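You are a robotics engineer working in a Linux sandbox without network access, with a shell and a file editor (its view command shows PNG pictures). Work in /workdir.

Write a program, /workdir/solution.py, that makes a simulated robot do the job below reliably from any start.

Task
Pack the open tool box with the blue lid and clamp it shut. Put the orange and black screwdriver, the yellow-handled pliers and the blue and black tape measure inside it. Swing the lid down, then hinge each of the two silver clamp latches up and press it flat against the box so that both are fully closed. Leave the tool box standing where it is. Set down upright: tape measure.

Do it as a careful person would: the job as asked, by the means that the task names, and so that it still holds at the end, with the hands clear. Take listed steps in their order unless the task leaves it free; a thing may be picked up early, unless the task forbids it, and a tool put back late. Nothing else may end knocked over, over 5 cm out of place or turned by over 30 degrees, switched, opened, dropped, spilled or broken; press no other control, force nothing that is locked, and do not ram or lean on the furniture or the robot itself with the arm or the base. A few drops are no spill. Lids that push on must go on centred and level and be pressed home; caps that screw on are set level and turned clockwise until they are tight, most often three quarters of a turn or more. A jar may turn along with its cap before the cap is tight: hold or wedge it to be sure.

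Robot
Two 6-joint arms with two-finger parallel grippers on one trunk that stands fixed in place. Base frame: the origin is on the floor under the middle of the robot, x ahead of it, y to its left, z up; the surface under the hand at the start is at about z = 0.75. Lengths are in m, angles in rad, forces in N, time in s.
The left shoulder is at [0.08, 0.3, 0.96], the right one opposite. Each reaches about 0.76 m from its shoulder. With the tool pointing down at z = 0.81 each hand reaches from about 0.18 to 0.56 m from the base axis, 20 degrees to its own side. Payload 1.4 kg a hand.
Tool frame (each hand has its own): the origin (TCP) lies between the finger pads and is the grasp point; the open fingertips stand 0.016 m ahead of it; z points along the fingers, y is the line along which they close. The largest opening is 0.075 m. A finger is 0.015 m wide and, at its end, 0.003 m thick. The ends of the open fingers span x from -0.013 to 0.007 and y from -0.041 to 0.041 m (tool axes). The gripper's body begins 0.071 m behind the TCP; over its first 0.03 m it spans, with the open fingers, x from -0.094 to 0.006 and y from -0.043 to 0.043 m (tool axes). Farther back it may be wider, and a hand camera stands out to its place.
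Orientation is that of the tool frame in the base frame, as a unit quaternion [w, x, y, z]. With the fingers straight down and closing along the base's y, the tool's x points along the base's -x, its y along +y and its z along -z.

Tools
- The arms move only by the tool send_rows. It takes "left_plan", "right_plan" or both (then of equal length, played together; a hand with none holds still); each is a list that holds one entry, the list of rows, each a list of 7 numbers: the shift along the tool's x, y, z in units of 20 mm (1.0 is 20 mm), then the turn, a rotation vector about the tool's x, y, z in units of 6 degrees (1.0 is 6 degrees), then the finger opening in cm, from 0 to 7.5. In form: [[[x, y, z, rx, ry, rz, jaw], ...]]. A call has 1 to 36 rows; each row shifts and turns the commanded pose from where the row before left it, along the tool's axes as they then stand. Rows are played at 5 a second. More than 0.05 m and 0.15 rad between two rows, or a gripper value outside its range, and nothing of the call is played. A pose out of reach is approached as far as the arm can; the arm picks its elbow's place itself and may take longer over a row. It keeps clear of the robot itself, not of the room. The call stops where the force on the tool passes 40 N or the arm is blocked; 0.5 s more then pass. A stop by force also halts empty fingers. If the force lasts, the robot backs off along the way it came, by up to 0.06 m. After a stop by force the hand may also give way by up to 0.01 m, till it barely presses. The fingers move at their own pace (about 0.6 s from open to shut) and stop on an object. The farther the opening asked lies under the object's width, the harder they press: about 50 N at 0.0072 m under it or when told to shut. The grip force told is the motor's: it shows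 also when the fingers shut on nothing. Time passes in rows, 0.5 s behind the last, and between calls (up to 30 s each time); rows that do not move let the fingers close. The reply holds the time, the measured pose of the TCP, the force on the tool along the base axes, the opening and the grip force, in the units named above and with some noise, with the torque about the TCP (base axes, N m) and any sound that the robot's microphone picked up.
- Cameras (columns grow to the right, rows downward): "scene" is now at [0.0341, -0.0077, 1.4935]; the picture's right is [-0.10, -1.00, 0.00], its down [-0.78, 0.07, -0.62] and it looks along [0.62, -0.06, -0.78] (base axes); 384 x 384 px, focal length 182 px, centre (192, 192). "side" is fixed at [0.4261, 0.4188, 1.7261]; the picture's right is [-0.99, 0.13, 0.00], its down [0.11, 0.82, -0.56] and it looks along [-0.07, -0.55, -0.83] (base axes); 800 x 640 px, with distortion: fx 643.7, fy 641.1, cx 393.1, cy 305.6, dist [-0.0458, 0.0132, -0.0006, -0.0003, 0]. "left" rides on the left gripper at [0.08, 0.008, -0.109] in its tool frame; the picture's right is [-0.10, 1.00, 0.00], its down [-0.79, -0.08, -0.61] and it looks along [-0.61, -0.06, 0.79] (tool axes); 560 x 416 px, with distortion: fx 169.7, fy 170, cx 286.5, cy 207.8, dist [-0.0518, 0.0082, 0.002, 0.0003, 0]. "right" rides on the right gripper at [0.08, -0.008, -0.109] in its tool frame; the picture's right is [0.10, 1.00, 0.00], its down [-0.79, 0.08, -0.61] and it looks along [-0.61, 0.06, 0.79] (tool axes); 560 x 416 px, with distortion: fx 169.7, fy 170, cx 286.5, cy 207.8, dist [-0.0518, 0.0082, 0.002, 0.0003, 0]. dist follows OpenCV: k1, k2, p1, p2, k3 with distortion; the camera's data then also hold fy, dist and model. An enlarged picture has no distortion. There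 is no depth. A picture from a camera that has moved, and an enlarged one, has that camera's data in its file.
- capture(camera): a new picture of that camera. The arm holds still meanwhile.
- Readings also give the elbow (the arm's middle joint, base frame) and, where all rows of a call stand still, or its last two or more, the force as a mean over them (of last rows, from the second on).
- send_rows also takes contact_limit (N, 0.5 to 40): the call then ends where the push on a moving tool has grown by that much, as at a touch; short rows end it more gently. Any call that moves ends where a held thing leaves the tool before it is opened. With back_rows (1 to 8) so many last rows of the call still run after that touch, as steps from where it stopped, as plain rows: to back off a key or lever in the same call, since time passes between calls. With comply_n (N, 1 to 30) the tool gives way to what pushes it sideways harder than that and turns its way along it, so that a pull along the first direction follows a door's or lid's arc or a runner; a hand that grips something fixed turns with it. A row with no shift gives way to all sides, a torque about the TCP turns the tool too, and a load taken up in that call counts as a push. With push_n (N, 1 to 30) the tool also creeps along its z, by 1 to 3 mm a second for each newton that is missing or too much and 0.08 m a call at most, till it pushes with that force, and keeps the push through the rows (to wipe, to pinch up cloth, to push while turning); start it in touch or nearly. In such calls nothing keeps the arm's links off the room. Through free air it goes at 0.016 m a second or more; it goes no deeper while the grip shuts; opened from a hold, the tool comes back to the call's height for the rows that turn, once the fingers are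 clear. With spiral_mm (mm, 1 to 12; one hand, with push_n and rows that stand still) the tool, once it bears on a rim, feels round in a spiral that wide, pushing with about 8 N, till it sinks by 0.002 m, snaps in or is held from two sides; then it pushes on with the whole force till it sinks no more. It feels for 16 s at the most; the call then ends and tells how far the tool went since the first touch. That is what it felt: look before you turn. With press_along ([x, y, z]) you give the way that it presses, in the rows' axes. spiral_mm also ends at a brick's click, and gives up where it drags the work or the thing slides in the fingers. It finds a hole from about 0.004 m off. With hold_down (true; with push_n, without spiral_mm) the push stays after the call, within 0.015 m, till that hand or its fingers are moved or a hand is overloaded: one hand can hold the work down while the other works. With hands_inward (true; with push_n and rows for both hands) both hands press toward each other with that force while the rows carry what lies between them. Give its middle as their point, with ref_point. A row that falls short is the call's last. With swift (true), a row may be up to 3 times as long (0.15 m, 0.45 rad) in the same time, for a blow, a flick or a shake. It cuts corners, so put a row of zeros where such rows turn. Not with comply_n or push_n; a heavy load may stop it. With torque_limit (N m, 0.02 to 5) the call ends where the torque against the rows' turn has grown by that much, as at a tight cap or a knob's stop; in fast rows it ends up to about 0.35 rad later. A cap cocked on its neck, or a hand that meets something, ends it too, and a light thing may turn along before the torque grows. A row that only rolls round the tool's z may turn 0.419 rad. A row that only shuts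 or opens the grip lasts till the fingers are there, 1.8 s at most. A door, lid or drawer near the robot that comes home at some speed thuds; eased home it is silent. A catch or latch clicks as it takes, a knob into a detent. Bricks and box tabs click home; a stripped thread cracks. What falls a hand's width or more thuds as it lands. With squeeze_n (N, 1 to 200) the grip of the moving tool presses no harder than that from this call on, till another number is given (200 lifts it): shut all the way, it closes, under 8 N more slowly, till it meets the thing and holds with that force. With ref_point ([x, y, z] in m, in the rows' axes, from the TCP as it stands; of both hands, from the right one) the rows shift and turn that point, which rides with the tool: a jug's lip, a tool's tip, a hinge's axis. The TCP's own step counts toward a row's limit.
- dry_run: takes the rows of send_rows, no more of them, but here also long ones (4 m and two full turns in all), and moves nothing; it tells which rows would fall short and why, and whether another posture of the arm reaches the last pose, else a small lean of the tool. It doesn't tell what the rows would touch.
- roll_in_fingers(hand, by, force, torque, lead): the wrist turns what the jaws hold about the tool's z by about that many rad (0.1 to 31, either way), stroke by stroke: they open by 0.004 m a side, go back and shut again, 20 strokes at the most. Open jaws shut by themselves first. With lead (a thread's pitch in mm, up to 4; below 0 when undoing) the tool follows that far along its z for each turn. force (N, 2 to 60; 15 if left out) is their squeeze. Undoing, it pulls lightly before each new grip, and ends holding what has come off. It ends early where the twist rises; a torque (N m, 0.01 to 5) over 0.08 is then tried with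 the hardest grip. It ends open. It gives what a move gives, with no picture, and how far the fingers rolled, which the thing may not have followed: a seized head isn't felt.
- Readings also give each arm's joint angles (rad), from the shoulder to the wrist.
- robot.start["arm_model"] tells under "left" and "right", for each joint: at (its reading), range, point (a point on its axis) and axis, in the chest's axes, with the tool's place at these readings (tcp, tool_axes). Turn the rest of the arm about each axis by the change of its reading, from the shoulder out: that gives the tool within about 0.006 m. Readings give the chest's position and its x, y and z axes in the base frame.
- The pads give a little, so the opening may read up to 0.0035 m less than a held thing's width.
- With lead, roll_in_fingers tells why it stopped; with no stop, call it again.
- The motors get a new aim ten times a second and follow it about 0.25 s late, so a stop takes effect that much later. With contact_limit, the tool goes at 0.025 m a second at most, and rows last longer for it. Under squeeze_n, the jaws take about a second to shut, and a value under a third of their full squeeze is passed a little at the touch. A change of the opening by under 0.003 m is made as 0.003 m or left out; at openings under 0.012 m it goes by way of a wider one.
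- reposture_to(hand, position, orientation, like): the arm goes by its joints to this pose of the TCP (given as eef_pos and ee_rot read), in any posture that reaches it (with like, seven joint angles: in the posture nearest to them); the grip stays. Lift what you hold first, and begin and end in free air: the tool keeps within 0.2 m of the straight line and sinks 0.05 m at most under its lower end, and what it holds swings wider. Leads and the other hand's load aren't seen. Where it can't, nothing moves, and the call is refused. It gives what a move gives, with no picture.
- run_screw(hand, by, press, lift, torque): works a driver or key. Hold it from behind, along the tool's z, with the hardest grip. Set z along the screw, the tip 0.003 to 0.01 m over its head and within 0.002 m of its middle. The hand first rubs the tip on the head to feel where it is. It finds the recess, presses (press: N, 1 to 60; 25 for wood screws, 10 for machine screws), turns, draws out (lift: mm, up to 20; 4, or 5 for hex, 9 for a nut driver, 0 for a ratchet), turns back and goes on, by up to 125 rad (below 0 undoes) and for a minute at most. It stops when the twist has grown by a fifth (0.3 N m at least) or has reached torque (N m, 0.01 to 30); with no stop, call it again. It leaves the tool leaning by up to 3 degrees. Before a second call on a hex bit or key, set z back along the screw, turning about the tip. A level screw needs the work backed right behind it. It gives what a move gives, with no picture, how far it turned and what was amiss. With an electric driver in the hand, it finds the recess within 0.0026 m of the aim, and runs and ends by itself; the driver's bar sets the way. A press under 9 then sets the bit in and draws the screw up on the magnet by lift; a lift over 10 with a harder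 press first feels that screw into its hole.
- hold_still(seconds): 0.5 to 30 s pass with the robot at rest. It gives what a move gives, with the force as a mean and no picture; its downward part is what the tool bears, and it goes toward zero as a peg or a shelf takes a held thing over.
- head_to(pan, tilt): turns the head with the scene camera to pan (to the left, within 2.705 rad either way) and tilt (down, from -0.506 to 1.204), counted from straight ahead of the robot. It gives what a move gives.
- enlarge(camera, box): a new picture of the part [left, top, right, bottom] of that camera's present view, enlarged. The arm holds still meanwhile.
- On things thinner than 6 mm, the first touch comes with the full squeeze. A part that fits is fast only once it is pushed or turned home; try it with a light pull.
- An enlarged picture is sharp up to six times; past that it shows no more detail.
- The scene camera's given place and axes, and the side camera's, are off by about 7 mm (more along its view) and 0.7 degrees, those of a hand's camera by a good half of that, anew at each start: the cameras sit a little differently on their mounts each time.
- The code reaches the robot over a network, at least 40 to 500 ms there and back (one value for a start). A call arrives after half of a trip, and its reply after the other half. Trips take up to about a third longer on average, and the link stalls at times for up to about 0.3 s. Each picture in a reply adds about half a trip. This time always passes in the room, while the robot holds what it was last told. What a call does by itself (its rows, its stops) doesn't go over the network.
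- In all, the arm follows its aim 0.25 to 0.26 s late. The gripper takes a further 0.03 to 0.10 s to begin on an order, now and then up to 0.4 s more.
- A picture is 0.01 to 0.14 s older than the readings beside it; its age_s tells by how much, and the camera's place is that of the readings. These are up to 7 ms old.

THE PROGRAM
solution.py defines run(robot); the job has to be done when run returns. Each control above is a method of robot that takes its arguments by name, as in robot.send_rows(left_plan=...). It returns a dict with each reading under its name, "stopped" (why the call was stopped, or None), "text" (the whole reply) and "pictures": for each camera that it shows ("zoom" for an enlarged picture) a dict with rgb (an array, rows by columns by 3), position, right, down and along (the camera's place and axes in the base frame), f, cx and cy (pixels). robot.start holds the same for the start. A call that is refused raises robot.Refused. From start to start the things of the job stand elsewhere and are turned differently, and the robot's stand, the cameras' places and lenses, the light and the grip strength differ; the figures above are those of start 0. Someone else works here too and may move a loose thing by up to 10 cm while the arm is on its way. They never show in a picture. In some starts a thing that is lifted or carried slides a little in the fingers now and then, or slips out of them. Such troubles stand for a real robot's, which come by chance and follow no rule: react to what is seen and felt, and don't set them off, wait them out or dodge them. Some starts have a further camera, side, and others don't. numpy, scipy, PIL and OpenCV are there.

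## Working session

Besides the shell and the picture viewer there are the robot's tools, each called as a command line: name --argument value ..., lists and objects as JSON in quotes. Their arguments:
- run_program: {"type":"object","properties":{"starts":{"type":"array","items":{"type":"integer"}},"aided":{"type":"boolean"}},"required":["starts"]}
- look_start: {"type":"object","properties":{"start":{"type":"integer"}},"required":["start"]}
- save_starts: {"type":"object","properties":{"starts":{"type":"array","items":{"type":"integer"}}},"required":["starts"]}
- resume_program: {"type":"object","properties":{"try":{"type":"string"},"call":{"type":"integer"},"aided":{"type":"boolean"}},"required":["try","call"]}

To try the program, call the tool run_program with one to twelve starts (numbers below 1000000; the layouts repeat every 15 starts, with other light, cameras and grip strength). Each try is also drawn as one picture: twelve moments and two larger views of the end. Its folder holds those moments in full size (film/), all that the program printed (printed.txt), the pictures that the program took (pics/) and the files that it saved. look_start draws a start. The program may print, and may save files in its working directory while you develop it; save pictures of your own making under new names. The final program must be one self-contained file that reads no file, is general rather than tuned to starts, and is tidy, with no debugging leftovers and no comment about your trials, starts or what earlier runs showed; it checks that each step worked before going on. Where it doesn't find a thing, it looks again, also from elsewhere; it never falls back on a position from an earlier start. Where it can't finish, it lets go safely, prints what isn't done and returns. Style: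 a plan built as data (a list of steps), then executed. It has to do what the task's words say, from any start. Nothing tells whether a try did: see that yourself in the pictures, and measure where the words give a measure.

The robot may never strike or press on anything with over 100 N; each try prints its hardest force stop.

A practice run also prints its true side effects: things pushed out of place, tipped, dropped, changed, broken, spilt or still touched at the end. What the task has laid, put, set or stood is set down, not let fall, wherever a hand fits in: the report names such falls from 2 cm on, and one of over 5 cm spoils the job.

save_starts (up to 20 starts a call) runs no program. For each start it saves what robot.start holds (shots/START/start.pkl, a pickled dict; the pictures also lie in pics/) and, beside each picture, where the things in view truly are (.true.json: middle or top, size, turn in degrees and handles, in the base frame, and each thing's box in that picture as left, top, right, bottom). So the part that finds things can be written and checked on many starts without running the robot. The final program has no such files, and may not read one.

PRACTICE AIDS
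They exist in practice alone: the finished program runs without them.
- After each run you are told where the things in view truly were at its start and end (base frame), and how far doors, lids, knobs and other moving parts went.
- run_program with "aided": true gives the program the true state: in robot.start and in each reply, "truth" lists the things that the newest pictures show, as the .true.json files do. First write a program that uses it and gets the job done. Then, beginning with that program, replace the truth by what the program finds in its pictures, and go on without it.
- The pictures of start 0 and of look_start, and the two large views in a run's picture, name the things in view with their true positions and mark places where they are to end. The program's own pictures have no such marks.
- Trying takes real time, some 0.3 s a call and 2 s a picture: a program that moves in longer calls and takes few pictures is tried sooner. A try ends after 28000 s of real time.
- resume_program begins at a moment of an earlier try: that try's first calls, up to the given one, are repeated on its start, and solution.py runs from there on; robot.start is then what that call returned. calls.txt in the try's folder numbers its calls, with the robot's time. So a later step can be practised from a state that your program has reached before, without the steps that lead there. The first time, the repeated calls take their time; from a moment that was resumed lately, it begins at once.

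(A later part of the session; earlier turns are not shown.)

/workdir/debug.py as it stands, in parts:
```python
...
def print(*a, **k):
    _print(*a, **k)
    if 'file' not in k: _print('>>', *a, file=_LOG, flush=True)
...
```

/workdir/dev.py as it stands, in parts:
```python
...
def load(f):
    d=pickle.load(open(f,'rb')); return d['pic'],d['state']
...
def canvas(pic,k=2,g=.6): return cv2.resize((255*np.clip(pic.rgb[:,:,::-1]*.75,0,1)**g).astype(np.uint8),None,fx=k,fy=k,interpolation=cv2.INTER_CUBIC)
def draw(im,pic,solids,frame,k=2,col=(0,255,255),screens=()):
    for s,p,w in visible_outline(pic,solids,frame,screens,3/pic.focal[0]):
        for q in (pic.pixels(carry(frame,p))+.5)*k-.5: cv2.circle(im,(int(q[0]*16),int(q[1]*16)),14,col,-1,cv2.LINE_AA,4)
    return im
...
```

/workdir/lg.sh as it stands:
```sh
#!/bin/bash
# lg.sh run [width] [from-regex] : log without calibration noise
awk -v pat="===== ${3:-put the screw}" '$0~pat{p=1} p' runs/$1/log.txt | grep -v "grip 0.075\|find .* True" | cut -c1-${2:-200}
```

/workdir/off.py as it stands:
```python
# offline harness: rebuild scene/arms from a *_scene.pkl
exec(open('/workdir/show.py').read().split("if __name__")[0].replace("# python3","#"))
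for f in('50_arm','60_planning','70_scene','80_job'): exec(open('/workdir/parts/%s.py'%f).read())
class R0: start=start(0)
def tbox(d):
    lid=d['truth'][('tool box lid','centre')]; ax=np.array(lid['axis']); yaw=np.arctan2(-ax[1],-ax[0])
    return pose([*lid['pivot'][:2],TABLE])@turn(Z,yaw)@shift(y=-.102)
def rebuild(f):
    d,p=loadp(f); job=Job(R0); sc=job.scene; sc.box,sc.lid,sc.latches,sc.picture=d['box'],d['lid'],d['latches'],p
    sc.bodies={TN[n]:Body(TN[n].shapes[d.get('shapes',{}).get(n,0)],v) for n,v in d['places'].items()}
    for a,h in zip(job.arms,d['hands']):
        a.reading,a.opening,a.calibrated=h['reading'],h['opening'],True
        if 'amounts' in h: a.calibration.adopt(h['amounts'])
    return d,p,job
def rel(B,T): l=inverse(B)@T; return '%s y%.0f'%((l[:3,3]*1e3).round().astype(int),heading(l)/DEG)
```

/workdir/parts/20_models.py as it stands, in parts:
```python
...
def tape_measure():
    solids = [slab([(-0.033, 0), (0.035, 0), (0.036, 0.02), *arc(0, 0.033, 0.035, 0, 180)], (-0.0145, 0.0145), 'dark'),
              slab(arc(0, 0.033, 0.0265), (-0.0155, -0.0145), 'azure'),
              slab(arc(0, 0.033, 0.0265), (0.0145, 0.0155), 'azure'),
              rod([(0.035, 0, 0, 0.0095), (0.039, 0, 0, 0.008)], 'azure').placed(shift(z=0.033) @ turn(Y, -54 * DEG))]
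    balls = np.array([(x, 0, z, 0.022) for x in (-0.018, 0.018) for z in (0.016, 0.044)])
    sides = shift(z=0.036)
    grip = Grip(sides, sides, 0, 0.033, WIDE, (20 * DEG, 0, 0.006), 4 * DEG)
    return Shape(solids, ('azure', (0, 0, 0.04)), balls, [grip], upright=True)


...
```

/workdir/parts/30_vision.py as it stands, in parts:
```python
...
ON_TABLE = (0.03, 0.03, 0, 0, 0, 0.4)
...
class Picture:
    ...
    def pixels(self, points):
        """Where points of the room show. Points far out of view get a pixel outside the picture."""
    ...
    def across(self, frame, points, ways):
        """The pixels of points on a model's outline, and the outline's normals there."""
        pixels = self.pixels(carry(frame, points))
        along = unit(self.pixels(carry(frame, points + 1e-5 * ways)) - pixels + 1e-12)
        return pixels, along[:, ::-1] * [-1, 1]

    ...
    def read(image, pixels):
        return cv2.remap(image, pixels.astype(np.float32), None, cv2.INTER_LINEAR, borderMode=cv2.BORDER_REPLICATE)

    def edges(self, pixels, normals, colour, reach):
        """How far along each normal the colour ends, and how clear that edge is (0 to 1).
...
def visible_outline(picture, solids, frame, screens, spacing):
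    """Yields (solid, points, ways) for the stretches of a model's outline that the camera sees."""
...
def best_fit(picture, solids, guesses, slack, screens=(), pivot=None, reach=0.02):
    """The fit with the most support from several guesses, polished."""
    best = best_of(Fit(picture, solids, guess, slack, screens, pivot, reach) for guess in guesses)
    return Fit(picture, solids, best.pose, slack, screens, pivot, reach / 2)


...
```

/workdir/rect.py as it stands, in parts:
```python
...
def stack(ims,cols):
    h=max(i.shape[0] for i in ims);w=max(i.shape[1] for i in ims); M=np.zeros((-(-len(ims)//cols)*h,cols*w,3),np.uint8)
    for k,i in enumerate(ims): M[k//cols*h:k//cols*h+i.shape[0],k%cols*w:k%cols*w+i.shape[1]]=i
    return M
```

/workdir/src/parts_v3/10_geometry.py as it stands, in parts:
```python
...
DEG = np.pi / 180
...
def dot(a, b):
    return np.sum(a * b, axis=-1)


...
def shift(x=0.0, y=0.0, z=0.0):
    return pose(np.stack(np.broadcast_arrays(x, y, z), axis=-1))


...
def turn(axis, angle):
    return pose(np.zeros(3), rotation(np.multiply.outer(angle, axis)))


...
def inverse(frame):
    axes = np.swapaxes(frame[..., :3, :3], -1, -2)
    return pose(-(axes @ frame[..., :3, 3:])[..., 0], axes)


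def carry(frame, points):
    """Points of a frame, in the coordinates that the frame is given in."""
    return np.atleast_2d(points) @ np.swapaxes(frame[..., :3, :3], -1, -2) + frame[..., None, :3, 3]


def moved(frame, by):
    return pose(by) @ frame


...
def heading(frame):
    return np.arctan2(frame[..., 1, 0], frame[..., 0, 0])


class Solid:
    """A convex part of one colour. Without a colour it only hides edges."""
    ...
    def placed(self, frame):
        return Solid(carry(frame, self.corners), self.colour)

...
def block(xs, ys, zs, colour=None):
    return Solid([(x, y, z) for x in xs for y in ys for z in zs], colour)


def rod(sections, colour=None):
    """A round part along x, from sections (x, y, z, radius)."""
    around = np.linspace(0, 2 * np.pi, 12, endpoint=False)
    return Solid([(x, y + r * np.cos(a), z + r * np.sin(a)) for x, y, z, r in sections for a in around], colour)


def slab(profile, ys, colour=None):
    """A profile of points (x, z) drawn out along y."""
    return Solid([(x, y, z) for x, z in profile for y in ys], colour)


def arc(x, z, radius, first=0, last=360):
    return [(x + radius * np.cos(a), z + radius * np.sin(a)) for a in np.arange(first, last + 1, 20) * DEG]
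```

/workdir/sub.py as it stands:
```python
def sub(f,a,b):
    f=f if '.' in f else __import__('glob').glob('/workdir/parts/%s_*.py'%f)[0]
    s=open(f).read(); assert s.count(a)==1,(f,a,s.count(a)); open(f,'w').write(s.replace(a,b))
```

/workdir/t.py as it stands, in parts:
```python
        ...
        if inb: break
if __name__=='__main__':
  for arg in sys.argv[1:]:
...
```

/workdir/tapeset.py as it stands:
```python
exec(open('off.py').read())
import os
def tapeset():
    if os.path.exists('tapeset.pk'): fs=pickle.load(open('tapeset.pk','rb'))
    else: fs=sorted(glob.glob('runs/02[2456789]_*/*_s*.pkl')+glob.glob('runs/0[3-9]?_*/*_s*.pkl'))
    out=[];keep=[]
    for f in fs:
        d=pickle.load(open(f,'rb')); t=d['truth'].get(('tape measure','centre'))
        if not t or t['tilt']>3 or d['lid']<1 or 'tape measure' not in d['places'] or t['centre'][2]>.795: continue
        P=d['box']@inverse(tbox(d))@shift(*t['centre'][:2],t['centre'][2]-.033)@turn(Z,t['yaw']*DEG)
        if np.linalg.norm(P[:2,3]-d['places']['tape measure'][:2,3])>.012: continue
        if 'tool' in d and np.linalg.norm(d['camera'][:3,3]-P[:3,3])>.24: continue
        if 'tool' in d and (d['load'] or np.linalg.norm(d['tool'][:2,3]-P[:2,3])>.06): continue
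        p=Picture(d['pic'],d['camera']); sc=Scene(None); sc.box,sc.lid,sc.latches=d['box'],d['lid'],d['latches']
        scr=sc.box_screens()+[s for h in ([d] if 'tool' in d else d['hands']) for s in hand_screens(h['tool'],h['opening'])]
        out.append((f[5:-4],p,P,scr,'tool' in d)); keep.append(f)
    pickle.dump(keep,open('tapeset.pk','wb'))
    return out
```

```bash
cd /workdir && export OMP_NUM_THREADS=1 OPENBLAS_NUM_THREADS=1 && cat > t12.py <<'E'
exec(open('tapeset.py').read())
data=tapeset(); hand=[d for d in data if d[4]]; head=[d for d in data if not d[4]]; print(len(hand),len(head))
head=head[::max(1,len(head)//14)]
names='R hw ch front back dr dz dx dt bang bl bw bh zc fz'.split()
v0=np.array([35,14.5,1.5,36,33,24,31,0,1.5,54,8,7,39,33.,20])
def model(v):
    R,hw,ch,front,back,dr,dz,dx,dt,bang,bl,bw,bh,zc,fz=v/1e3
    def prof(i,y): return [(x,s*y,z) for s in(-1,1) for x,z in [(-back+i,i),(front-i,i),(front-i,fz),*arc(0,zc,R-i,0,180)]]
    return [Solid(prof(0,hw-ch)+prof(ch,hw),'dark'),slab(arc(dx,dz,dr),(-hw-dt,-hw),'azure'),slab(arc(dx,dz,dr),(hw,hw+dt),'azure'),
      block((R,bh),(-bw,bw),(-bl,bl),'azure').placed(shift(z=zc)@turn(Y,-bang*1e3*DEG))]
S=np.array([(x,y) for x in(-1.5,-1,-.5,0,.5,1,1.5) for y in(-1.5,-1,-.5,0,.5,1,1.5)])
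def score(v,ds,parts=False):
    m=model(v); c=[];pp=[]
    for n,p,P,scr,h in ds:
        t=np.zeros((4,len(S)))
        for solid,points,ways in visible_outline(p,m,P,scr,2/p.focal[0]):
            px,nr=p.across(P,points,ways); off,cl=p.edges(px,nr,solid.colour,4); ok=np.isfinite(cl)
            if ok.sum()>3: t[m.index(solid)]=np.mean(cl[ok].clip(0,.5)*2*np.exp(-((S@nr[ok].T-off[ok])/1.3)**2),axis=1)
        t=np.array([t[0],t[1:3].max(0),t[3]]); s=t.mean(0)-.02*dot(S,S); c.append(s.max()); pp.append(t[:,s.argmax()])
    return np.array(pp) if parts else -np.mean(c)
if __name__=='__main__':
  ds=hand+head; v=v0.copy(); best=score(v,ds); print(best,flush=True)
  for st in (1.5,1,.5,.5):
    for i in range(len(v)):
        for sg in (1,-1):
            while True:
                w=v.copy(); w[i]+=sg*st*(2 if names[i]=='bang' else 4 if names[i]=='fz' else 1)
                c=score(w,ds) if w[2]>0 and w[8]>0 and w[12]>w[0] else 9
                if c<best-5e-4: v,best=w,c
                else: break
    print(dict(zip(names,v.tolist())),best,score(v,hand,1).mean(0),score(v,head,1).mean(0),flush=True)
  np.save('tapev.npy',v)
E
time python3 t12.py
```

```text
24 169
-0.5018973544194357
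{'R': 36.5, 'hw': 14.5, 'ch': 1.5, 'front': 36.0, 'back': 37.5, 'dr': 22.5, 'dz': 37.0, 'dx': -1.5, 'dt': 1.5, 'bang': 54.0, 'bl': 8.0, 'bw': 7.0, 'bh': 37.5, 'zc': 31.5, 'fz': 20.0} -0.5455289659961594 [0.4015 0.4891 0.6659] [0.4895 0.5035 0.8897]
{'R': 36.5, 'hw': 14.5, 'ch': 0.5, 'front': 36.0, 'back': 37.5, 'dr': 20.5, 'dz': 39.0, 'dx': -1.5, 'dt': 0.5, 'bang': 54.0, 'bl': 8.0, 'bw': 7.0, 'bh': 38.5, 'zc': 31.5, 'fz': 20.0} -0.5893506644694525 [0.424  0.5889 0.6877] [0.472  0.6383 0.8754]
{'R': 37.0, 'hw': 15.0, 'ch': 0.5, 'front': 36.0, 'back': 37.5, 'dr': 20.5, 'dz': 39.5, 'dx': -1.0, 'dt': 0.5, 'bang': 54.0, 'bl': 8.0, 'bw': 7.0, 'bh': 38.5, 'zc': 31.5, 'fz': 20.0} -0.5948119208486768 [0.4488 0.606  0.6928] [0.447  0.6282 0.8892]
{'R': 37.0, 'hw': 15.0, 'ch': 0.5, 'front': 36.0, 'back': 37.5, 'dr': 19.5, 'dz': 40.0, 'dx': -1.0, 'dt': 0.5, 'bang': 54.0, 'bl': 8.0, 'bw': 7.0, 'bh': 38.5, 'zc': 31.5, 'fz': 20.0} -0.5988057066868084 [0.4475 0.6135 0.6951] [0.4431 0.6483 0.8885]
real	0m23.942s
user	0m23.189s
sys	0m0.736s
```

```bash
cd /workdir && export OMP_NUM_THREADS=1 OPENBLAS_NUM_THREADS=1 && cat > t13.py <<'E'
__name__='x'
exec(open('t12.py').read())
m=TN['tape measure'].shapes[0].solids if len(sys.argv)<2 else model(np.load('tapev.npy'))
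ims=[]
for n,p,P,scr,h in head[1::4]+hand[::8]:
    k=3 if h else 6; w=180
    raw=canvas(p,k,.5); im=raw.copy(); draw(im,p,m,P,k,(0,255,0),scr)
    mp=cv2.resize((np.dstack([p.maps['azure'],p.maps['dark']*.5,p.maps['blue']*.5])*255).astype(np.uint8),None,fx=k,fy=k)
    c=(p.pixels(carry(P,[0,0,.035]))[0]*k).astype(int); s=(slice(max(c[1]-w,0),c[1]+w),slice(max(c[0]-w,0),c[0]+w))
    ims+=[raw[s],im[s],mp[s]]
cv2.imwrite('tmp_a.png',cv2.resize(stack(ims[:18],6),None,fx=.8,fy=.8))
E
python3 t13.py
```

```text
24 169
```

View /workdir/tmp_a.png

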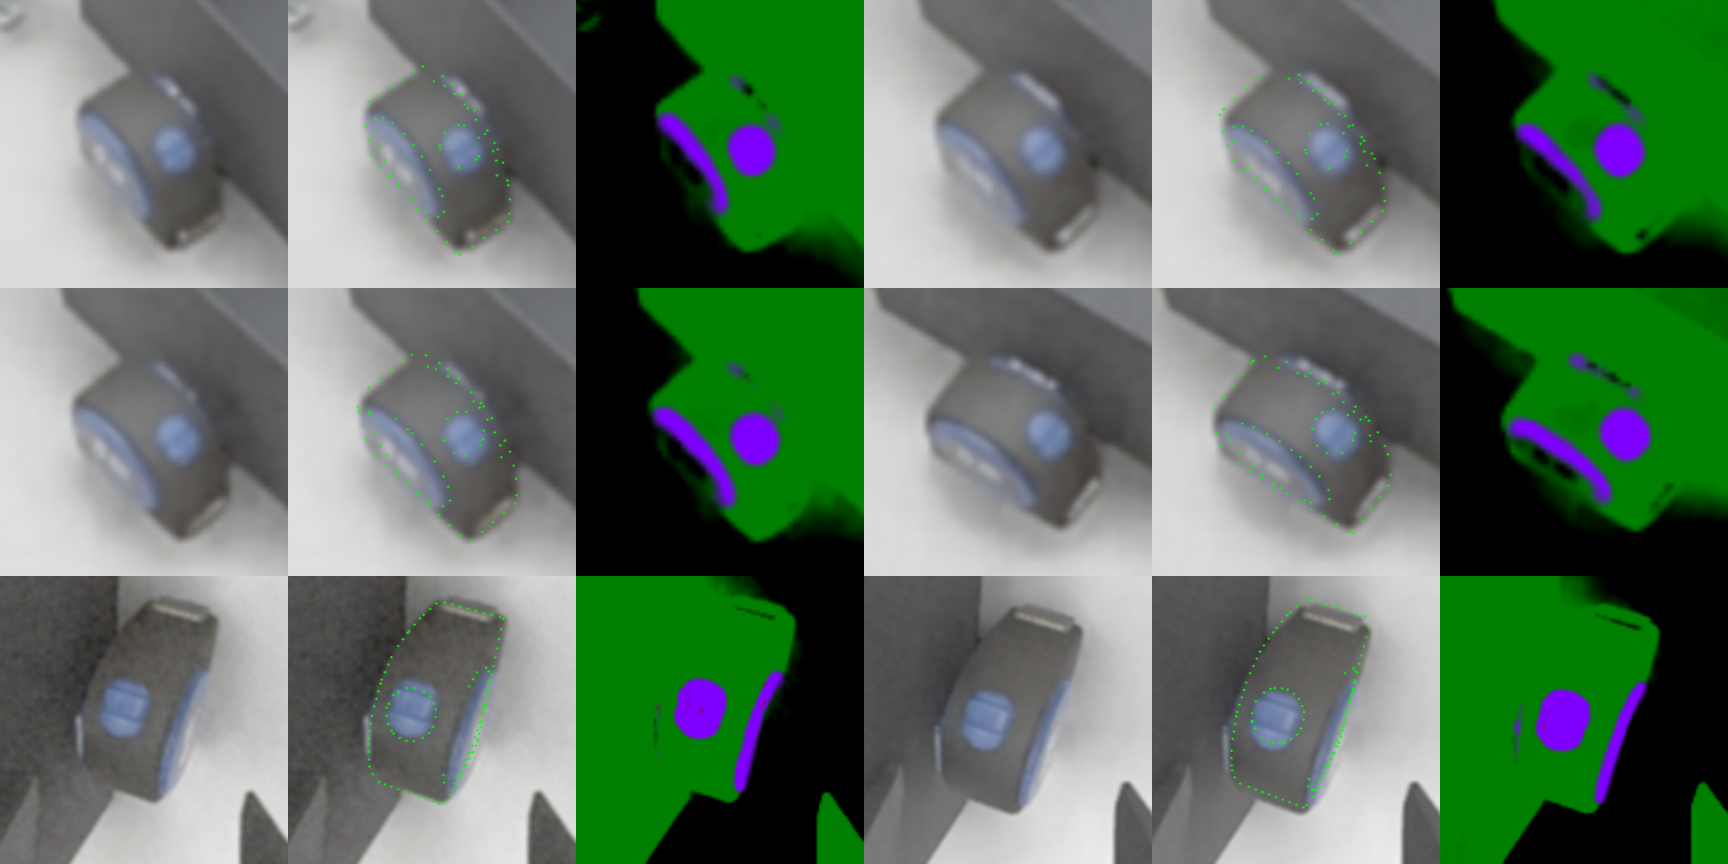

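```bash
cd /workdir && export OMP_NUM_THREADS=1 OPENBLAS_NUM_THREADS=1 && python3 - <<'E'
s=open('t12.py').read()
a=s.index("    return [Solid(prof"); b=s.index("S=np.array")
s=s[:a]+'''    return [Solid(prof(0,hw-ch)+prof(ch,hw),'dark'),slab(arc(dx,dz,dr,0,180),(-hw-dt,-hw),'azure'),slab(arc(dx,dz,dr,0,180),(hw,hw+dt),'azure'),
      rod([(R,0,0,bl),(bh,0,0,bw)],'azure').placed(shift(z=zc)@turn(Y,-bang*1e3*DEG)),slab(arc(dx,dz,dr,180,360),(-hw-dt,-hw)),slab(arc(dx,dz,dr,180,360),(hw,hw+dt))]
'''+s[b:]
s=s.replace("[35,14.5,1.5,36,33,24,31,0,1.5,54,8,7,39,33.,20]","[35,14.5,1.5,36,33,26,33,0,1.5,54,9,8,39,33.,20]")
open('t12.py','w').write(s)
E
time python3 t12.py; python3 t13.py 1
```

```text
24 169
-0.5581440617929946
{'R': 36.5, 'hw': 16.0, 'ch': 1.5, 'front': 36.0, 'back': 34.5, 'dr': 30.5, 'dz': 33.0, 'dx': -1.5, 'dt': 1.5, 'bang': 54.0, 'bl': 9.0, 'bw': 8.0, 'bh': 39.0, 'zc': 31.5, 'fz': 20.0} -0.6120340879098637 [0.4475 0.6069 0.6366] [0.4796 0.8082 0.9104]
{'R': 36.5, 'hw': 17.0, 'ch': 4.5, 'front': 36.0, 'back': 35.5, 'dr': 29.5, 'dz': 33.0, 'dx': -1.5, 'dt': 2.5, 'bang': 54.0, 'bl': 9.0, 'bw': 8.0, 'bh': 39.0, 'zc': 31.5, 'fz': 20.0} -0.6705844172633693 [0.5861 0.6975 0.6802] [0.4717 0.8413 0.9014]
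{'R': 37.0, 'hw': 16.5, 'ch': 4.5, 'front': 36.0, 'back': 35.5, 'dr': 29.0, 'dz': 33.0, 'dx': -2.0, 'dt': 2.5, 'bang': 54.0, 'bl': 9.0, 'bw': 7.0, 'bh': 39.0, 'zc': 31.5, 'fz': 20.0} -0.6796714469852786 [0.5902 0.7207 0.6888] [0.4578 0.8475 0.9185]
{'R': 37.0, 'hw': 16.5, 'ch': 4.5, 'front': 36.0, 'back': 35.5, 'dr': 28.5, 'dz': 33.5, 'dx': -1.5, 'dt': 2.5, 'bang': 54.0, 'bl': 9.0, 'bw': 7.0, 'bh': 39.0, 'zc': 31.5, 'fz': 20.0} -0.6817458048371056 [0.5776 0.7406 0.6888] [0.4578 0.8521 0.9185]
24 169
real	0m26.083s
user	0m25.446s
sys	0m0.624s
```

View /workdir/tmp_a.png

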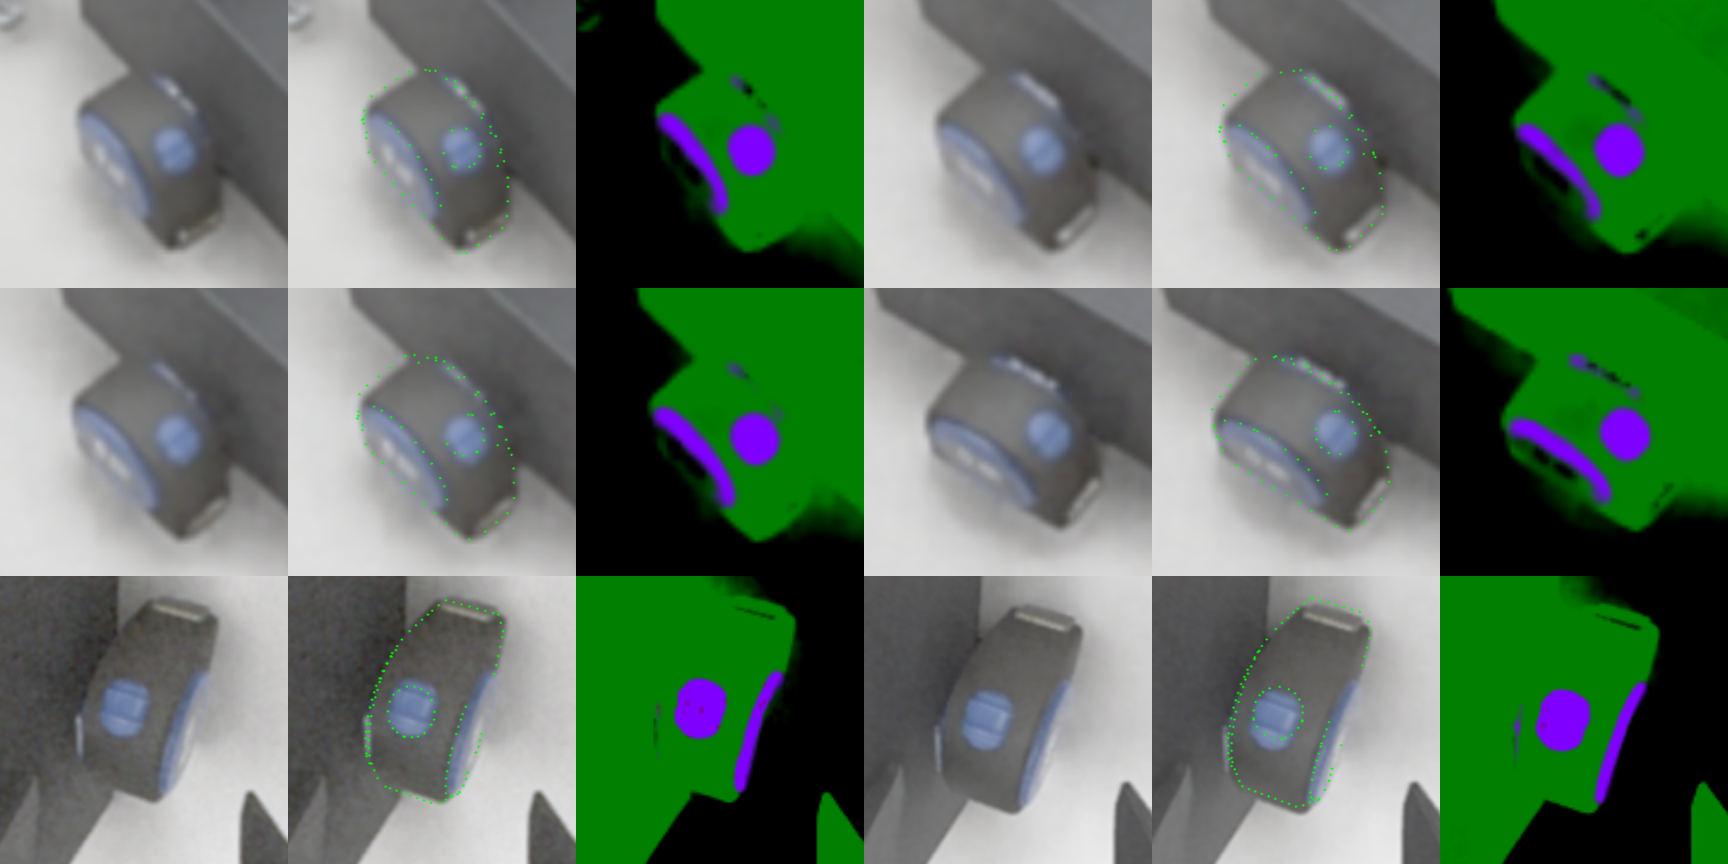

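```bash
cd /workdir && export OMP_NUM_THREADS=1 OPENBLAS_NUM_THREADS=1 && cat > t14.py <<'E'
__name__='x'
exec(open('t12.py').read())
rng=np.random.default_rng(1)
head=[d for d in data if not d[4]][::4]
def ev(m,ds):
    E=[]
    for n,p,P,scr,h in ds:
        G=P@shift(.002,-.002)@turn(Z,.04)
        f=best_fit(p,m,moved(G,0.012*np.array([0*X,X,-X,Y,-Y])),ON_TABLE,scr,reach=.012)
        l=inverse(P)@f.pose; E.append([*l[:2,3]*1e3,heading(l)/DEG,f.support])
    return np.array(E)
def rep(tag,m):
    for nm,ds in(('hand',hand),('head',head)):
        E=ev(m,ds); print(tag,nm,'mean',E.mean(0).round(2),'sd',E.std(0).round(2),'max',abs(E).max(0).round(1),'minsup %.2f'%E[:,3].min(),flush=True)
if len(sys.argv)<2:
  rep('old',TN['tape measure'].shapes[0].solids)
  rep('fit',model(np.load('tapev.npy')))
  #R hw ch front back dr dz dx dt bang bl bw bh zc fz
  for v in ([35.5,15,3,36,34,27.5,33,-1,1.5,54,9,7.5,39,32,20],[36,16,4,36,35,27.5,33,-1,1.5,54,9,7.5,39,32,20],[35,15,1,36,34,27,33,0,1,54,9,7.5,39,33,20]): rep(v,model(np.array(v,float)))
E
time python3 t14.py
```

```text
24 169
old hand mean [ 0.84  0.12 -3.08  0.63] sd [2.13 2.27 4.87 0.07] max [ 6.9  6.5 20.9  0.8] minsup 0.51
old head mean [ 1.56 -0.96  0.07  0.6 ] sd [1.52 1.16 3.05 0.07] max [ 5.2  4.1 14.   0.7] minsup 0.42
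fit hand mean [ 0.18 -0.23 -1.07  0.71] sd [1.88 1.05 0.72 0.07] max [5.6 4.2 2.4 0.9] minsup 0.57
fit head mean [ 1.65 -0.09 -0.12  0.63] sd [0.71 0.51 0.58 0.09] max [2.8 1.3 1.4 0.8] minsup 0.38
[35.5, 15, 3, 36, 34, 27.5, 33, -1, 1.5, 54, 9, 7.5, 39, 32, 20] hand mean [ 0.09 -0.12 -1.76  0.59] sd [2.03 2.48 5.19 0.08] max [ 5.9  5.7 15.3  0.8] minsup 0.45
[35.5, 15, 3, 36, 34, 27.5, 33, -1, 1.5, 54, 9, 7.5, 39, 32, 20] head mean [ 1.41 -1.19  1.65  0.62] sd [0.84 0.84 2.18 0.08] max [ 2.7  3.6 13.9  0.7] minsup 0.42
[36, 16, 4, 36, 35, 27.5, 33, -1, 1.5, 54, 9, 7.5, 39, 32, 20] hand mean [ 0.12 -0.13 -1.62  0.61] sd [1.88 1.71 3.   0.06] max [ 5.5  4.3 11.1  0.8] minsup 0.51
[36, 16, 4, 36, 35, 27.5, 33, -1, 1.5, 54, 9, 7.5, 39, 32, 20] head mean [ 1.53 -0.43  0.94  0.63] sd [0.96 0.8  1.66 0.09] max [2.8 2.8 4.9 0.7] minsup 0.37
[35, 15, 1, 36, 34, 27, 33, 0, 1, 54, 9, 7.5, 39, 33, 20] hand mean [ 0.37 -0.45 -0.96  0.64] sd [2.07 1.9  3.27 0.05] max [ 7.   4.7 12.4  0.7] minsup 0.52
[35, 15, 1, 36, 34, 27, 33, 0, 1, 54, 9, 7.5, 39, 33, 20] head mean [ 1.63 -0.95  1.22  0.64] sd [0.7  0.73 2.28 0.07] max [ 2.8  3.4 14.2  0.7] minsup 0.43
real	0m55.398s
user	0m54.894s
sys	0m0.492s
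```

```bash
cd /workdir && export OMP_NUM_THREADS=1 OPENBLAS_NUM_THREADS=1 && python3 - <<'E'
from sub import sub
s=open('parts/20_models.py').read(); a=s.index("    solids = [slab([(-0.033, 0)"); b=s.index("    balls = np.array([(x, 0, z, 0.022)")
sub('20',s[a:b],'''    """A case with rounded edges, a button, and on each side a ring, of which the upper half shows its colour."""
    def profile(inset):
        return [(inset - 0.035, inset), (0.0365 - inset, inset), (0.0365 - inset, 0.02),
                *arc(0.0005, 0.0315, 0.037 - inset, 0, 180)]

    solids = [Solid([(x, side * y, z) for side in (-1, 1) for y, inset in ((0.012, 0), (0.0165, 0.0045))
                     for x, z in profile(inset)], 'dark'),
              rod([(0.037, 0, 0, 0.009), (0.039, 0, 0, 0.007)], 'azure').placed(shift(z=0.0315) @ turn(Y, -54 * DEG))]
    solids += [slab(arc(-0.001, 0.0335, 0.0285, first, first + 180), (side * 0.0165, side * 0.019), colour)
               for side in (-1, 1) for first, colour in ((0, 'azure'), (180, None))]
''')
E
cat > t15.py <<'E'
sys_argv=1
import sys; sys.argv.append('x')
exec(open('t14.py').read())
rep('new',TN['tape measure'].shapes[0].solids)
E
python3 t15.py; ./lg.sh 025_start11 200 "put the pliers" | head -40; grep -h "INHAND" runs/02[2-5]_*/log.txt | wc -l
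```

```text
24 169
new hand mean [-0.21 -0.22 -1.    0.7 ] sd [1.89 1.07 0.71 0.08] max [5.3 4.2 2.7 0.9] minsup 0.56
new head mean [ 1.4  -0.13  0.03  0.63] sd [0.71 0.52 0.64 0.08] max [2.6 1.3 1.3 0.8] minsup 0.40
[82 200s] ===== put the pliers in the box
[82 200s] PLAN pliers grip 1 left rating 1.33 z [-0.08  0.12 -0.99] y [-0.01 -0.99 -0.12] rest [-255 -223    0] y122
[84 226s] 028_sight.pkl left sup 0.97 n 33 err [ 1.1 -1.5  1.4] [ 0. -0.  0.] 
[84 226s]   follow True sup 0.55 n 60 6 [-206  224    0] y-109
>> While trying to put the pliers in the box: the hand does not find the pliers in the place expected.
[87 235s] 029_scene.pkl box [ 0.584 -0.082] -45.1 lid 105 latches 90.0 90.0 
      TRUE box [ 0.587 -0.092] -45 | 105.0 | 90.0 | 90.0 | cros [56 53 19] y169 t0 | plie [-186  251    8] y-151 t1 | tape [-231    0   33] y-90 t1
[87 235s] ===== put the pliers in the box
[87 235s] PLAN pliers grip 0 left rating 1.08 z [-0.7  -0.03 -0.71] y [ 0.   -1.    0.04] rest [3 3 6] y160
[89 246s] 030_sight.pkl left sup 0.85 n 46 err [ 1.4 -0.9  0.5] [0.  0.1 0.2] 
[89 246s]   follow True sup 0.80 n 64 4 [-182  239    0] y-161
[92 250s] 031_sight.pkl left sup 0.90 n 29 err [ 1.4 -1.1  0.4] [0.  0.1 0.1] 
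[92 250s]   follow True sup 0.76 n 54 3 [-192  234    0] y-159
[105 263s]   lowered mm [ 0.8 -0.5 -1.2] deg [-0.6 -0.3 -0.6] aim-read [ -4.   2. -15.] F [-5.2  1.4  4.5] fz [0, 1, 1, 2, 0, 2, 2, 2, 5, 5, 4]
[106 267s]   grip 0 12 -> 0.0458
[107 268s]   grip 0 200 -> 0.0451
[109 270s] 032_sight.pkl left sup 0.77 n 30 err [ 1.  -2.  -0.1] [0.1 0.1 0.1] INHAND off [-10.  -8.   0.] tilt 4 vs 5 yaw 160 vs 155
[110 278s] TEXT stopped in row 30 (left hand): the held thing left the tool; the commanded pose is now the measured one
>> While trying to put the pliers in the box: the left arm stopped: stopped in row 30 (left hand): the held thing left the tool; the commanded pose is now the measured one.
[111 280s]   grip 0 200 -> 0.0000
[115 290s] 033_scene.pkl box [ 0.584 -0.082] -45.0 lid 105 latches 90.0 90.0 
      TRUE box [ 0.588 -0.092] -45 | 105.0 | 90.0 | 90.0 | cros [58 58 19] y165 t22 | plie [23 10 14] y-164 t169 | tape [-231   -1   33] y-90 t1
[115 290s] ===== put the tape measure in the box
[115 290s] PLAN tape measure grip 0 right rating 1.13 z [-0.24  0.33 -0.91] y [-0.   -0.94 -0.34] rest [-120  -29    4] y-92
[117 304s] 034_sight.pkl right sup 0.80 n 70 err [-0.8  1.  -1.5] [-0.1 -0.   0. ] 
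[117 304s]   follow True sup 0.54 n 116 0 [-229    1    0] y-98
[120 306s] 035_sight.pkl right sup 0.79 n 71 err [-0.7  0.4 -1.2] [-0.   0.   0.1] 
[120 306s]   follow True sup 0.71 n 131 0 [-231    1    0] y-94
[130 320s]   grip 0 12 -> 0.0406
[131 321s]   grip 0 200 -> 0.0317
[133 323s] 036_sight.pkl right sup 0.53 n 60 err [-1.2 -0.7 -1.4] [-0.1 -0.   0. ] INHAND off [-1. -1. -7.] tilt 20 vs 20 yaw -139 vs -139
[135 328s] 037_sight.pkl right sup 0.82 n 122 err [-0.7  0.9 -2.5] [-0.  -0.2  0.2] INHAND off [ 0. -0. -8.] tilt 3 vs 2 yaw -137 vs -137
[138 331s] 038_sight.pkl right sup 0.93 n 122 err [-0.5  0.1 -2.8] [-0.  -0.2  0.2] INHAND off [-0. -0. -8.] tilt 2 vs 0 yaw -137 vs -137
[145 337s]   lowered mm [4.  1.7 6.9] deg [ 0.6 -0.8  0.1] aim-read [-0. -2. -6.] F [-2.8 -1.1  1.1] fz [-2, 0, -2, -1, -1, 3, 1]
[146 339s]   grip 0.051000000000000004 200 -> 0.0506
[150 348s] 039_scene.pkl box [ 0.584 -0.082] -45.1 lid 105 latches 90.0 90.0 
      TRUE box [ 0.588 -0.092] -45 | 105.0 | 90.0 | 90.0 | cros [58 58 19] y165 t22 | plie [23 10 14] y-164 t169 | tape [-118  -25   37] y-92 t1
[150 348s] ===== swing the lid down
[150 348s] SWEEP left rating 1.48 z [ 0.92  0.01 -0.39] [ 0.84  0.31 -0.44] x [-0.38  0.92 -0.09]
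[151 354s]    at [-245.  169.  305.] aim-read [ 1. -0. -5.] [-0.  0.  0.] F [-5. -3. -0.] box [ 0.588 -0.092] -45 | 105.0 | 90.0
206
```

```bash
cd /workdir && for r in runs/02[245]_*; do echo "== $r"; awk '/===== put the pliers/{p=1} /===== put the tape/{p=0} p' $r/log.txt | grep -E "PLAN|grip 0 200|INHAND|>>|follow" | sed -E 's/^\[[0-9]+ [0-9]+s\]//; s/.*INHAND/    INHAND/' | cut -c1-140 | awk '/follow/{f=$0;next} /grip 0 200/{print f $0;next} /INHAND/{h=$0;next} {if(h)print h; h=""; print} END{if(h)print h}'; done
```

```text
== runs/022_start10
 PLAN pliers grip 1 left rating 1.27 z [-0.04  0.12 -0.99] y [-0.01 -0.99 -0.12] rest [-240 -232    0] y133
   follow True sup 0.88 n 75 0 [-231  191    0] y-91   grip 0 200 -> 0.0145
    INHAND off [ -6. -13.  -3.] tilt 2 vs 1 yaw 100 vs 87
 PLAN pliers grip 0 right rating 1.30 z [-0.32  0.03 -0.95] y [0.02 1.   0.02] rest [ 14 -10   4] y174
>> While trying to put the pliers in the box: the hand does not find the pliers in the place expected.
 PLAN pliers grip 1 right rating 1.25 z [ 0.36  0.11 -0.93] y [-0.   -0.99 -0.12] rest [ -65 -279    0] y-46
   follow True sup 0.86 n 76 0 [-274 -295    0] y161   grip 0 200 -> 0.0137
    INHAND off [  1. -26.  -2.] tilt 1 vs 1 yaw -80 vs -92
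 PLAN pliers grip 0 right rating 1.29 z [-0.28  0.01 -0.96] y [-0.02  1.    0.01] rest [13 -9  4] y170
   follow True sup 0.89 n 107 6 [ -69 -276    0] y-46   grip 0 200 -> 0.0475
    INHAND off [-2.  1.  1.] tilt 11 vs 11 yaw 127 vs 125
== runs/022_start12
 PLAN pliers grip 1 left rating 0.62 z [-0.21  0.16 -0.96] y [-0.   -0.99 -0.17] rest [-246 -266    0] y117
   follow True sup 0.79 n 75 0 [-234  190    0] y-92   grip 0 200 -> 0.0143
    INHAND off [  7. -20.  -4.] tilt 2 vs 0 yaw 84 vs 72
 PLAN pliers grip 0 right rating 0.50 z [-0.46 -0.01 -0.89] y [ 0.03  1.   -0.02] rest [  4 -13   4] y170
>> While trying to put the pliers in the box: the hand does not find the pliers in the place expected.
 PLAN pliers grip 0 left rating 0.55 z [-0.71  0.01 -0.71] y [-0.05 -1.    0.04] rest [  4 -19   4] y180
   follow True sup 0.80 n 56 6 [-203 -200    0] y153   grip 0 200 -> 0.0479
    INHAND off [  5. -10.  -4.] tilt 3 vs 2 yaw 141 vs 135
== runs/022_start6
 PLAN pliers grip 2 left rating 0.75 z [-0.13  0.31 -0.94] y [-0.04 -0.95 -0.31] rest [-228 -148    3] y145
   follow True sup 0.84 n 80 0 [-235  190    0] y-91   grip 0 200 -> 0.0143
    INHAND off [-5.  9. -1.] tilt 9 vs 7 yaw 89 vs 101
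 PLAN pliers grip 0 right rating 0.96 z [-0.48 -0.09 -0.87] y [-0.13  0.99 -0.02] rest [ 34 -10   4] y171
>> While trying to put the pliers in the box: the fingers do not get down beside the pliers.
 PLAN pliers grip 0 right rating 0.94 z [-0.48 -0.11 -0.87] y [-0.12  0.99 -0.06] rest [40 -9  4] y170
>> While trying to put the pliers in the box: the fingers do not get down beside the pliers.
 PLAN pliers grip 0 right rating 0.91 z [-0.45 -0.1  -0.89] y [-0.11  0.99 -0.05] rest [ 41 -10   4] y167
>> While trying to put the pliers in the box: the fingers do not get down beside the pliers.
 PLAN pliers grip 0 right rating 0.96 z [-0.47 -0.11 -0.88] y [-0.13  0.99 -0.05] rest [27 -9  4] y171
>> While trying to put the pliers in the box: the hand does not find the pliers in the place expected.
 PLAN pliers grip 0 right rating 0.96 z [-0.48 -0.07 -0.87] y [-0.14  0.99 -0.01] rest [ 24 -10   4] y171
>> While trying to put the pliers in the box: the hand does not find the pliers in the place expected.
>> Not done: put the pliers in the box; put the tape measure in the box; swing the lid down; hinge the left latch up; press the left latch f
== runs/022_start7
 PLAN pliers grip 1 left rating 1.25 z [-0.14  0.14 -0.98] y [-0.02 -0.99 -0.14] rest [-224 -232   -1] y128
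   follow True sup 0.83 n 72 0 [-232  193    0] y-91   grip 0 200 -> 0.0140
    INHAND off [ -7. -26.  -5.] tilt 4 vs 2 yaw 95 vs 83
 PLAN pliers grip 0 right rating 1.27 z [-0.29  0.03 -0.96] y [0.03 1.   0.02] rest [30 -4  4] y173
   follow True sup 0.92 n 106 6 [-221 -229    0] y126   grip 0 200 -> 0.0483
    INHAND off [-10.  -9.   0.] tilt 13 vs 14 yaw 136 vs 128
== runs/022_start8
 PLAN pliers grip 1 left rating 0.98 z [-0.02  0.11 -0.99] y [ 0.   -0.99 -0.11] rest [-243 -196   -4] y122
   follow True sup 0.83 n 78 0 [-231  190    0] y-91   grip 0 200 -> 0.0152
    INHAND off [-22. -15.  -2.] tilt 1 vs 0 yaw -136 vs -148
>> While trying to put the pliers in the box: something is in the way of the pliers.
 PLAN pliers grip 1 left rating 0.98 z [-0.18  0.11 -0.98] y [-0.01 -0.99 -0.11] rest [-200 -253   -1] y143
   follow True sup 0.85 n 78 6 [-221  191    0] y-104   grip 0 200 -> 0.0150
    INHAND off [  3. -31.  -7.] tilt 4 vs 2 yaw 110 vs 98
 PLAN pliers grip 0 right rating 0.97 z [ 0.68  0.03 -0.74] y [-0.    1.    0.04] rest [ 41 -17   4] y1
   follow True sup 0.81 n 79 5 [-207 -247    0] y142   grip 0 200 -> 0.0471
    INHAND off [-10.   5.  -0.] tilt 2 vs 0 yaw -40 vs -43
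== runs/022_start9
 PLAN pliers grip 1 left rating 1.35 z [-0.08  0.1  -0.99] y [-0.01 -1.   -0.1 ] rest [-229 -221   -3] y129
   follow True sup 0.86 n 83 0 [-233  199    0] y-92   grip 0 200 -> 0.0134
    INHAND off [-7. -0.  2.] tilt 1 vs 0 yaw -137 vs -149
>> While trying to put the pliers in the box: something is in the way of the pliers.
 PLAN pliers grip 1 left rating 1.37 z [-0.12  0.09 -0.99] y [-0.   -1.   -0.09] rest [-245 -213   -1] y122
   follow True sup 0.88 n 89 6 [-222  190    0] y-105   grip 0 200 -> 0.0144
    INHAND off [  1. -38.  -6.] tilt 4 vs 2 yaw 89 vs 77
 PLAN pliers grip 0 right rating 1.37 z [-0.32  0.01 -0.95] y [0.01 1.   0.  ] rest [29 -3  4] y171
   follow True sup 0.83 n 100 5 [-254 -200    0] y122   grip 0 200 -> 0.0448
    INHAND off [-25. -16.  -2.] tilt 14 vs 15 yaw 134 vs 126
== runs/024_start0
 PLAN pliers grip 0 left rating 0.85 z [ 0.05  0.07 -1.  ] y [-0.06 -1.   -0.07] rest [-259 -147    3] y131
   follow True sup 0.90 n 108 0 [-232  190    0] y-91   grip 0 200 -> 0.0484
    INHAND off [-16.  -3.  -3.] tilt 15 vs 13 yaw 87 vs 87
 PLAN pliers grip 0 right rating 0.88 z [ 0.58 -0.04 -0.81] y [-0.03  1.   -0.06] rest [ 84 -34   4] y-2
   follow True sup 0.82 n 84 0 [-254 -148    0] y131   grip 0 200 -> 0.0484
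>> While trying to put the pliers in the box: the right arm stopped: stopped in row 5 (right hand): the held thing left the tool; the comman
   follow True sup 0.82 n 84 0 [-254 -148    0] y131   grip 0 200 -> 0.0000
 PLAN pliers grip 0 right rating 0.83 z [ 0.49  0.   -0.87] y [-0.04  1.   -0.02] rest [ 78 -27   4] y1
   follow True sup 0.84 n 90 0 [-256 -157    0] y126   grip 0 200 -> 0.0480
>> While trying to put the pliers in the box: the right arm stopped: stopped in row 5 (right hand): the held thing left the tool; the comman
   follow True sup 0.84 n 90 0 [-256 -157    0] y126   grip 0 200 -> 0.0000
 PLAN pliers grip 0 right rating 0.90 z [ 0.61  0.05 -0.79] y [-0.08  1.    0.  ] rest [ 89 -35   6] y-2
   follow True sup 0.82 n 85 0 [-258 -167    0] y128   grip 0 200 -> 0.0483
    INHAND off [  6. -22.  -8.] tilt 10 vs 11 yaw -49 vs -46
== runs/024_start1
 PLAN pliers grip 1 left rating 1.32 z [-0.    0.1  -0.99] y [-0.01 -0.99 -0.1 ] rest [-259 -218    0] y122
   follow True sup 0.90 n 78 0 [-232  192    0] y-90   grip 0 200 -> 0.0139
    INHAND off [ -2. -21.  -5.] tilt 2 vs 0 yaw 88 vs 76
 PLAN pliers grip 0 right rating 1.36 z [-0.28 -0.04 -0.96] y [-0.01  1.   -0.03] rest [26 -6  6] y167
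   follow True sup 0.74 n 101 6 [-264 -216    0] y120   grip 0 200 -> 0.0456
    INHAND off [ -7. -11.   0.] tilt 12 vs 12 yaw 128 vs 121
== runs/024_start2
 PLAN pliers grip 1 left rating 1.36 z [-0.11  0.12 -0.99] y [ 0.   -0.99 -0.12] rest [-260 -189    0] y113
   follow True sup 0.88 n 89 0 [-232  191    0] y-91   grip 0 200 -> 0.0140
    INHAND off [ -6. -15.  -4.] tilt 2 vs 0 yaw 80 vs 68
 PLAN pliers grip 0 right rating 1.36 z [-0.22 -0.02 -0.98] y [-0.02  1.   -0.02] rest [31 -8  5] y170
   follow True sup 0.77 n 96 6 [-268 -184    0] y112   grip 0 200 -> 0.0465
    INHAND off [-12.   1.  -1.] tilt 8 vs 9 yaw 129 vs 125
== runs/024_start3
 PLAN pliers grip 1 left rating 0.72 z [-0.18  0.15 -0.97] y [-0.01 -0.99 -0.16] rest [-260 -229    0] y110
   follow True sup 0.85 n 74 0 [-231  197    0] y-92   grip 0 200 -> 0.0133
    INHAND off [ 13. -20.  -3.] tilt 2 vs 1 yaw 77 vs 66
 PLAN pliers grip 0 left rating 0.64 z [-0.71  0.06 -0.71] y [-0.03 -1.   -0.05] rest [  1 -33   4] y171
   follow True sup 0.78 n 54 0 [-255 -218    0] y124   grip 0 200 -> 0.0467
    INHAND off [ -5. -12.  -2.] tilt 3 vs 1 yaw 128 vs 127
== runs/024_start4
 PLAN pliers grip 1 left rating 0.69 z [-0.01  0.12 -0.99] y [-0.   -0.99 -0.12] rest [-260 -221    1] y131
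   follow True sup 0.81 n 72 0 [-232  191    0] y-91   grip 0 200 -> 0.0143
    INHAND off [ -3. -10.  -8.] tilt 2 vs 1 yaw 97 vs 85
 PLAN pliers grip 0 left rating 0.70 z [-0.69  0.03 -0.73] y [-0.03 -1.   -0.01] rest [  4 -41   9] y-173
   follow True sup 0.81 n 54 1 [-246 -217    0] y139   grip 0 200 -> 0.0480
    INHAND off [14. -6. -5.] tilt 19 vs 19 yaw 146 vs 142
== runs/024_start6
 PLAN pliers grip 1 right rating 0.68 z [-0.52  0.38 -0.77] y [-0.16 -0.93 -0.34] rest [ 113 -272    0] y-100
>> While trying to put the pliers in the box: the hand does not find the pliers in the place expected.
 PLAN pliers grip 2 left rating 0.84 z [-0.66  0.34 -0.67] y [-0.13 -0.93 -0.34] rest [-125 -244    5] y161
   follow True sup 0.81 n 62 0 [-199  214    0] y-127   grip 0 200 -> 0.0138
    INHAND off [ 5. 10. -7.] tilt 9 vs 9 yaw 105 vs 116
 PLAN pliers grip 0 right rating 0.87 z [ 0.26  0.02 -0.97] y [ 0.01 -1.   -0.02] rest [ 31 -23   4] y-9
   follow True sup 0.94 n 95 0 [-136 -250    0] y150   grip 0 200 -> 0.0486
    INHAND off [ -5. -19.   0.] tilt 3 vs 1 yaw -55 vs -54
== runs/025_start11
 PLAN pliers grip 1 left rating 1.33 z [-0.08  0.12 -0.99] y [-0.01 -0.99 -0.12] rest [-255 -223    0] y122
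>> While trying to put the pliers in the box: the hand does not find the pliers in the place expected.
 PLAN pliers grip 0 left rating 1.08 z [-0.7  -0.03 -0.71] y [ 0.   -1.    0.04] rest [3 3 6] y160
   follow True sup 0.76 n 54 3 [-192  234    0] y-159   grip 0 200 -> 0.0451
    INHAND off [-10.  -8.   0.] tilt 4 vs 5 yaw 160 vs 155
>> While trying to put the pliers in the box: the left arm stopped: stopped in row 30 (left hand): the held thing left the tool; the command
   follow True sup 0.76 n 54 3 [-192  234    0] y-159   grip 0 200 -> 0.0000
== runs/025_start13
 PLAN pliers grip 1 left rating 1.35 z [-0.03  0.1  -0.99] y [-0.01 -0.99 -0.1 ] rest [-239 -234    0] y131
>> While trying to put the pliers in the box: the hand does not find the pliers in the place expected.
 PLAN pliers grip 0 left rating 1.34 z [-0.68 -0.01 -0.73] y [ 0.01 -1.   -0.  ] rest [ 11 -25   9] y-168
   follow True sup 0.76 n 58 6 [-289  242    0] y-123   grip 0 200 -> 0.0476
>> While trying to put the pliers in the box: the left arm stopped: stopped in row 7 (left hand): the held thing left the tool; the commande
   follow True sup 0.76 n 58 6 [-289  242    0] y-123   grip 0 200 -> 0.0000
 PLAN pliers grip 0 left rating 1.19 z [-0.69 -0.03 -0.72] y [ 0.02 -1.    0.02] rest [ 11 -24   5] y-176
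   follow True sup 0.78 n 59 0 [-291  235    0] y-113   grip 0 200 -> 0.0476
    INHAND off [ 3. -7. -5.] tilt 10 vs 10 yaw 138 vs 139
== runs/025_start14
 PLAN pliers grip 1 left rating 0.87 z [-0.19  0.14 -0.97] y [-0.01 -0.99 -0.15] rest [-238 -241    0] y109
   follow True sup 0.86 n 85 0 [-231  194    0] y-91   grip 0 200 -> 0.0138
    INHAND off [  4. -22.  -3.] tilt 2 vs 1 yaw 76 vs 64
 PLAN pliers grip 0 right rating 0.88 z [-0.41 -0.01 -0.91] y [-0.04  1.    0.01] rest [13 -5  9] y175
   follow True sup 0.88 n 104 0 [-229 -234    0] y120   grip 0 200 -> 0.0469
    INHAND off [-5. -9.  0.] tilt 19 vs 19 yaw 128 vs 130
== runs/025_start21
 PLAN pliers grip 1 right rating 0.78 z [-0.55  0.34 -0.76] y [-0.17 -0.94 -0.3 ] rest [ -23 -320    0] y133
   follow True sup 0.67 n 70 1 [-225  209    0] y-86   grip 0 200 -> 0.0132
    INHAND off [  9. -15.  -3.] tilt 2 vs 1 yaw 101 vs 88
 PLAN pliers grip 0 right rating 1.38 z [-0.22  0.03 -0.98] y [-0.02 -1.   -0.02] rest [ 20 -19   4] y-178
   follow True sup 0.87 n 68 6 [ -37 -316    0] y133   grip 0 200 -> 0.0482
    INHAND off [-5. -9.  0.] tilt 4 vs 2 yaw 144 vs 137
== runs/025_start5
 PLAN pliers grip 1 left rating 0.95 z [-0.26  0.21 -0.94] y [-0.01 -0.98 -0.22] rest [-253 -253    0] y145
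>> While trying to put the pliers in the box: the hand does not find the pliers in the place expected.
 PLAN pliers grip 0 left rating 1.02 z [-0.64  0.   -0.77] y [ 0.01 -1.   -0.02] rest [-221 -245    0] y158
   follow True sup 0.75 n 63 1 [-195  227    0] y-164   grip 0 200 -> 0.0464
    INHAND off [-7. -8.  1.] tilt 3 vs 1 yaw 112 vs 113
 PLAN pliers grip 0 right rating 0.96 z [-0.43  0.01 -0.91] y [ 0.05  1.   -0.01] rest [  4 -10   9] y167
   follow True sup 0.93 n 103 0 [-212 -247    0] y157   grip 0 200 -> 0.0475
    INHAND off [-3. -8. -1.] tilt 18 vs 18 yaw 126 vs 122
```

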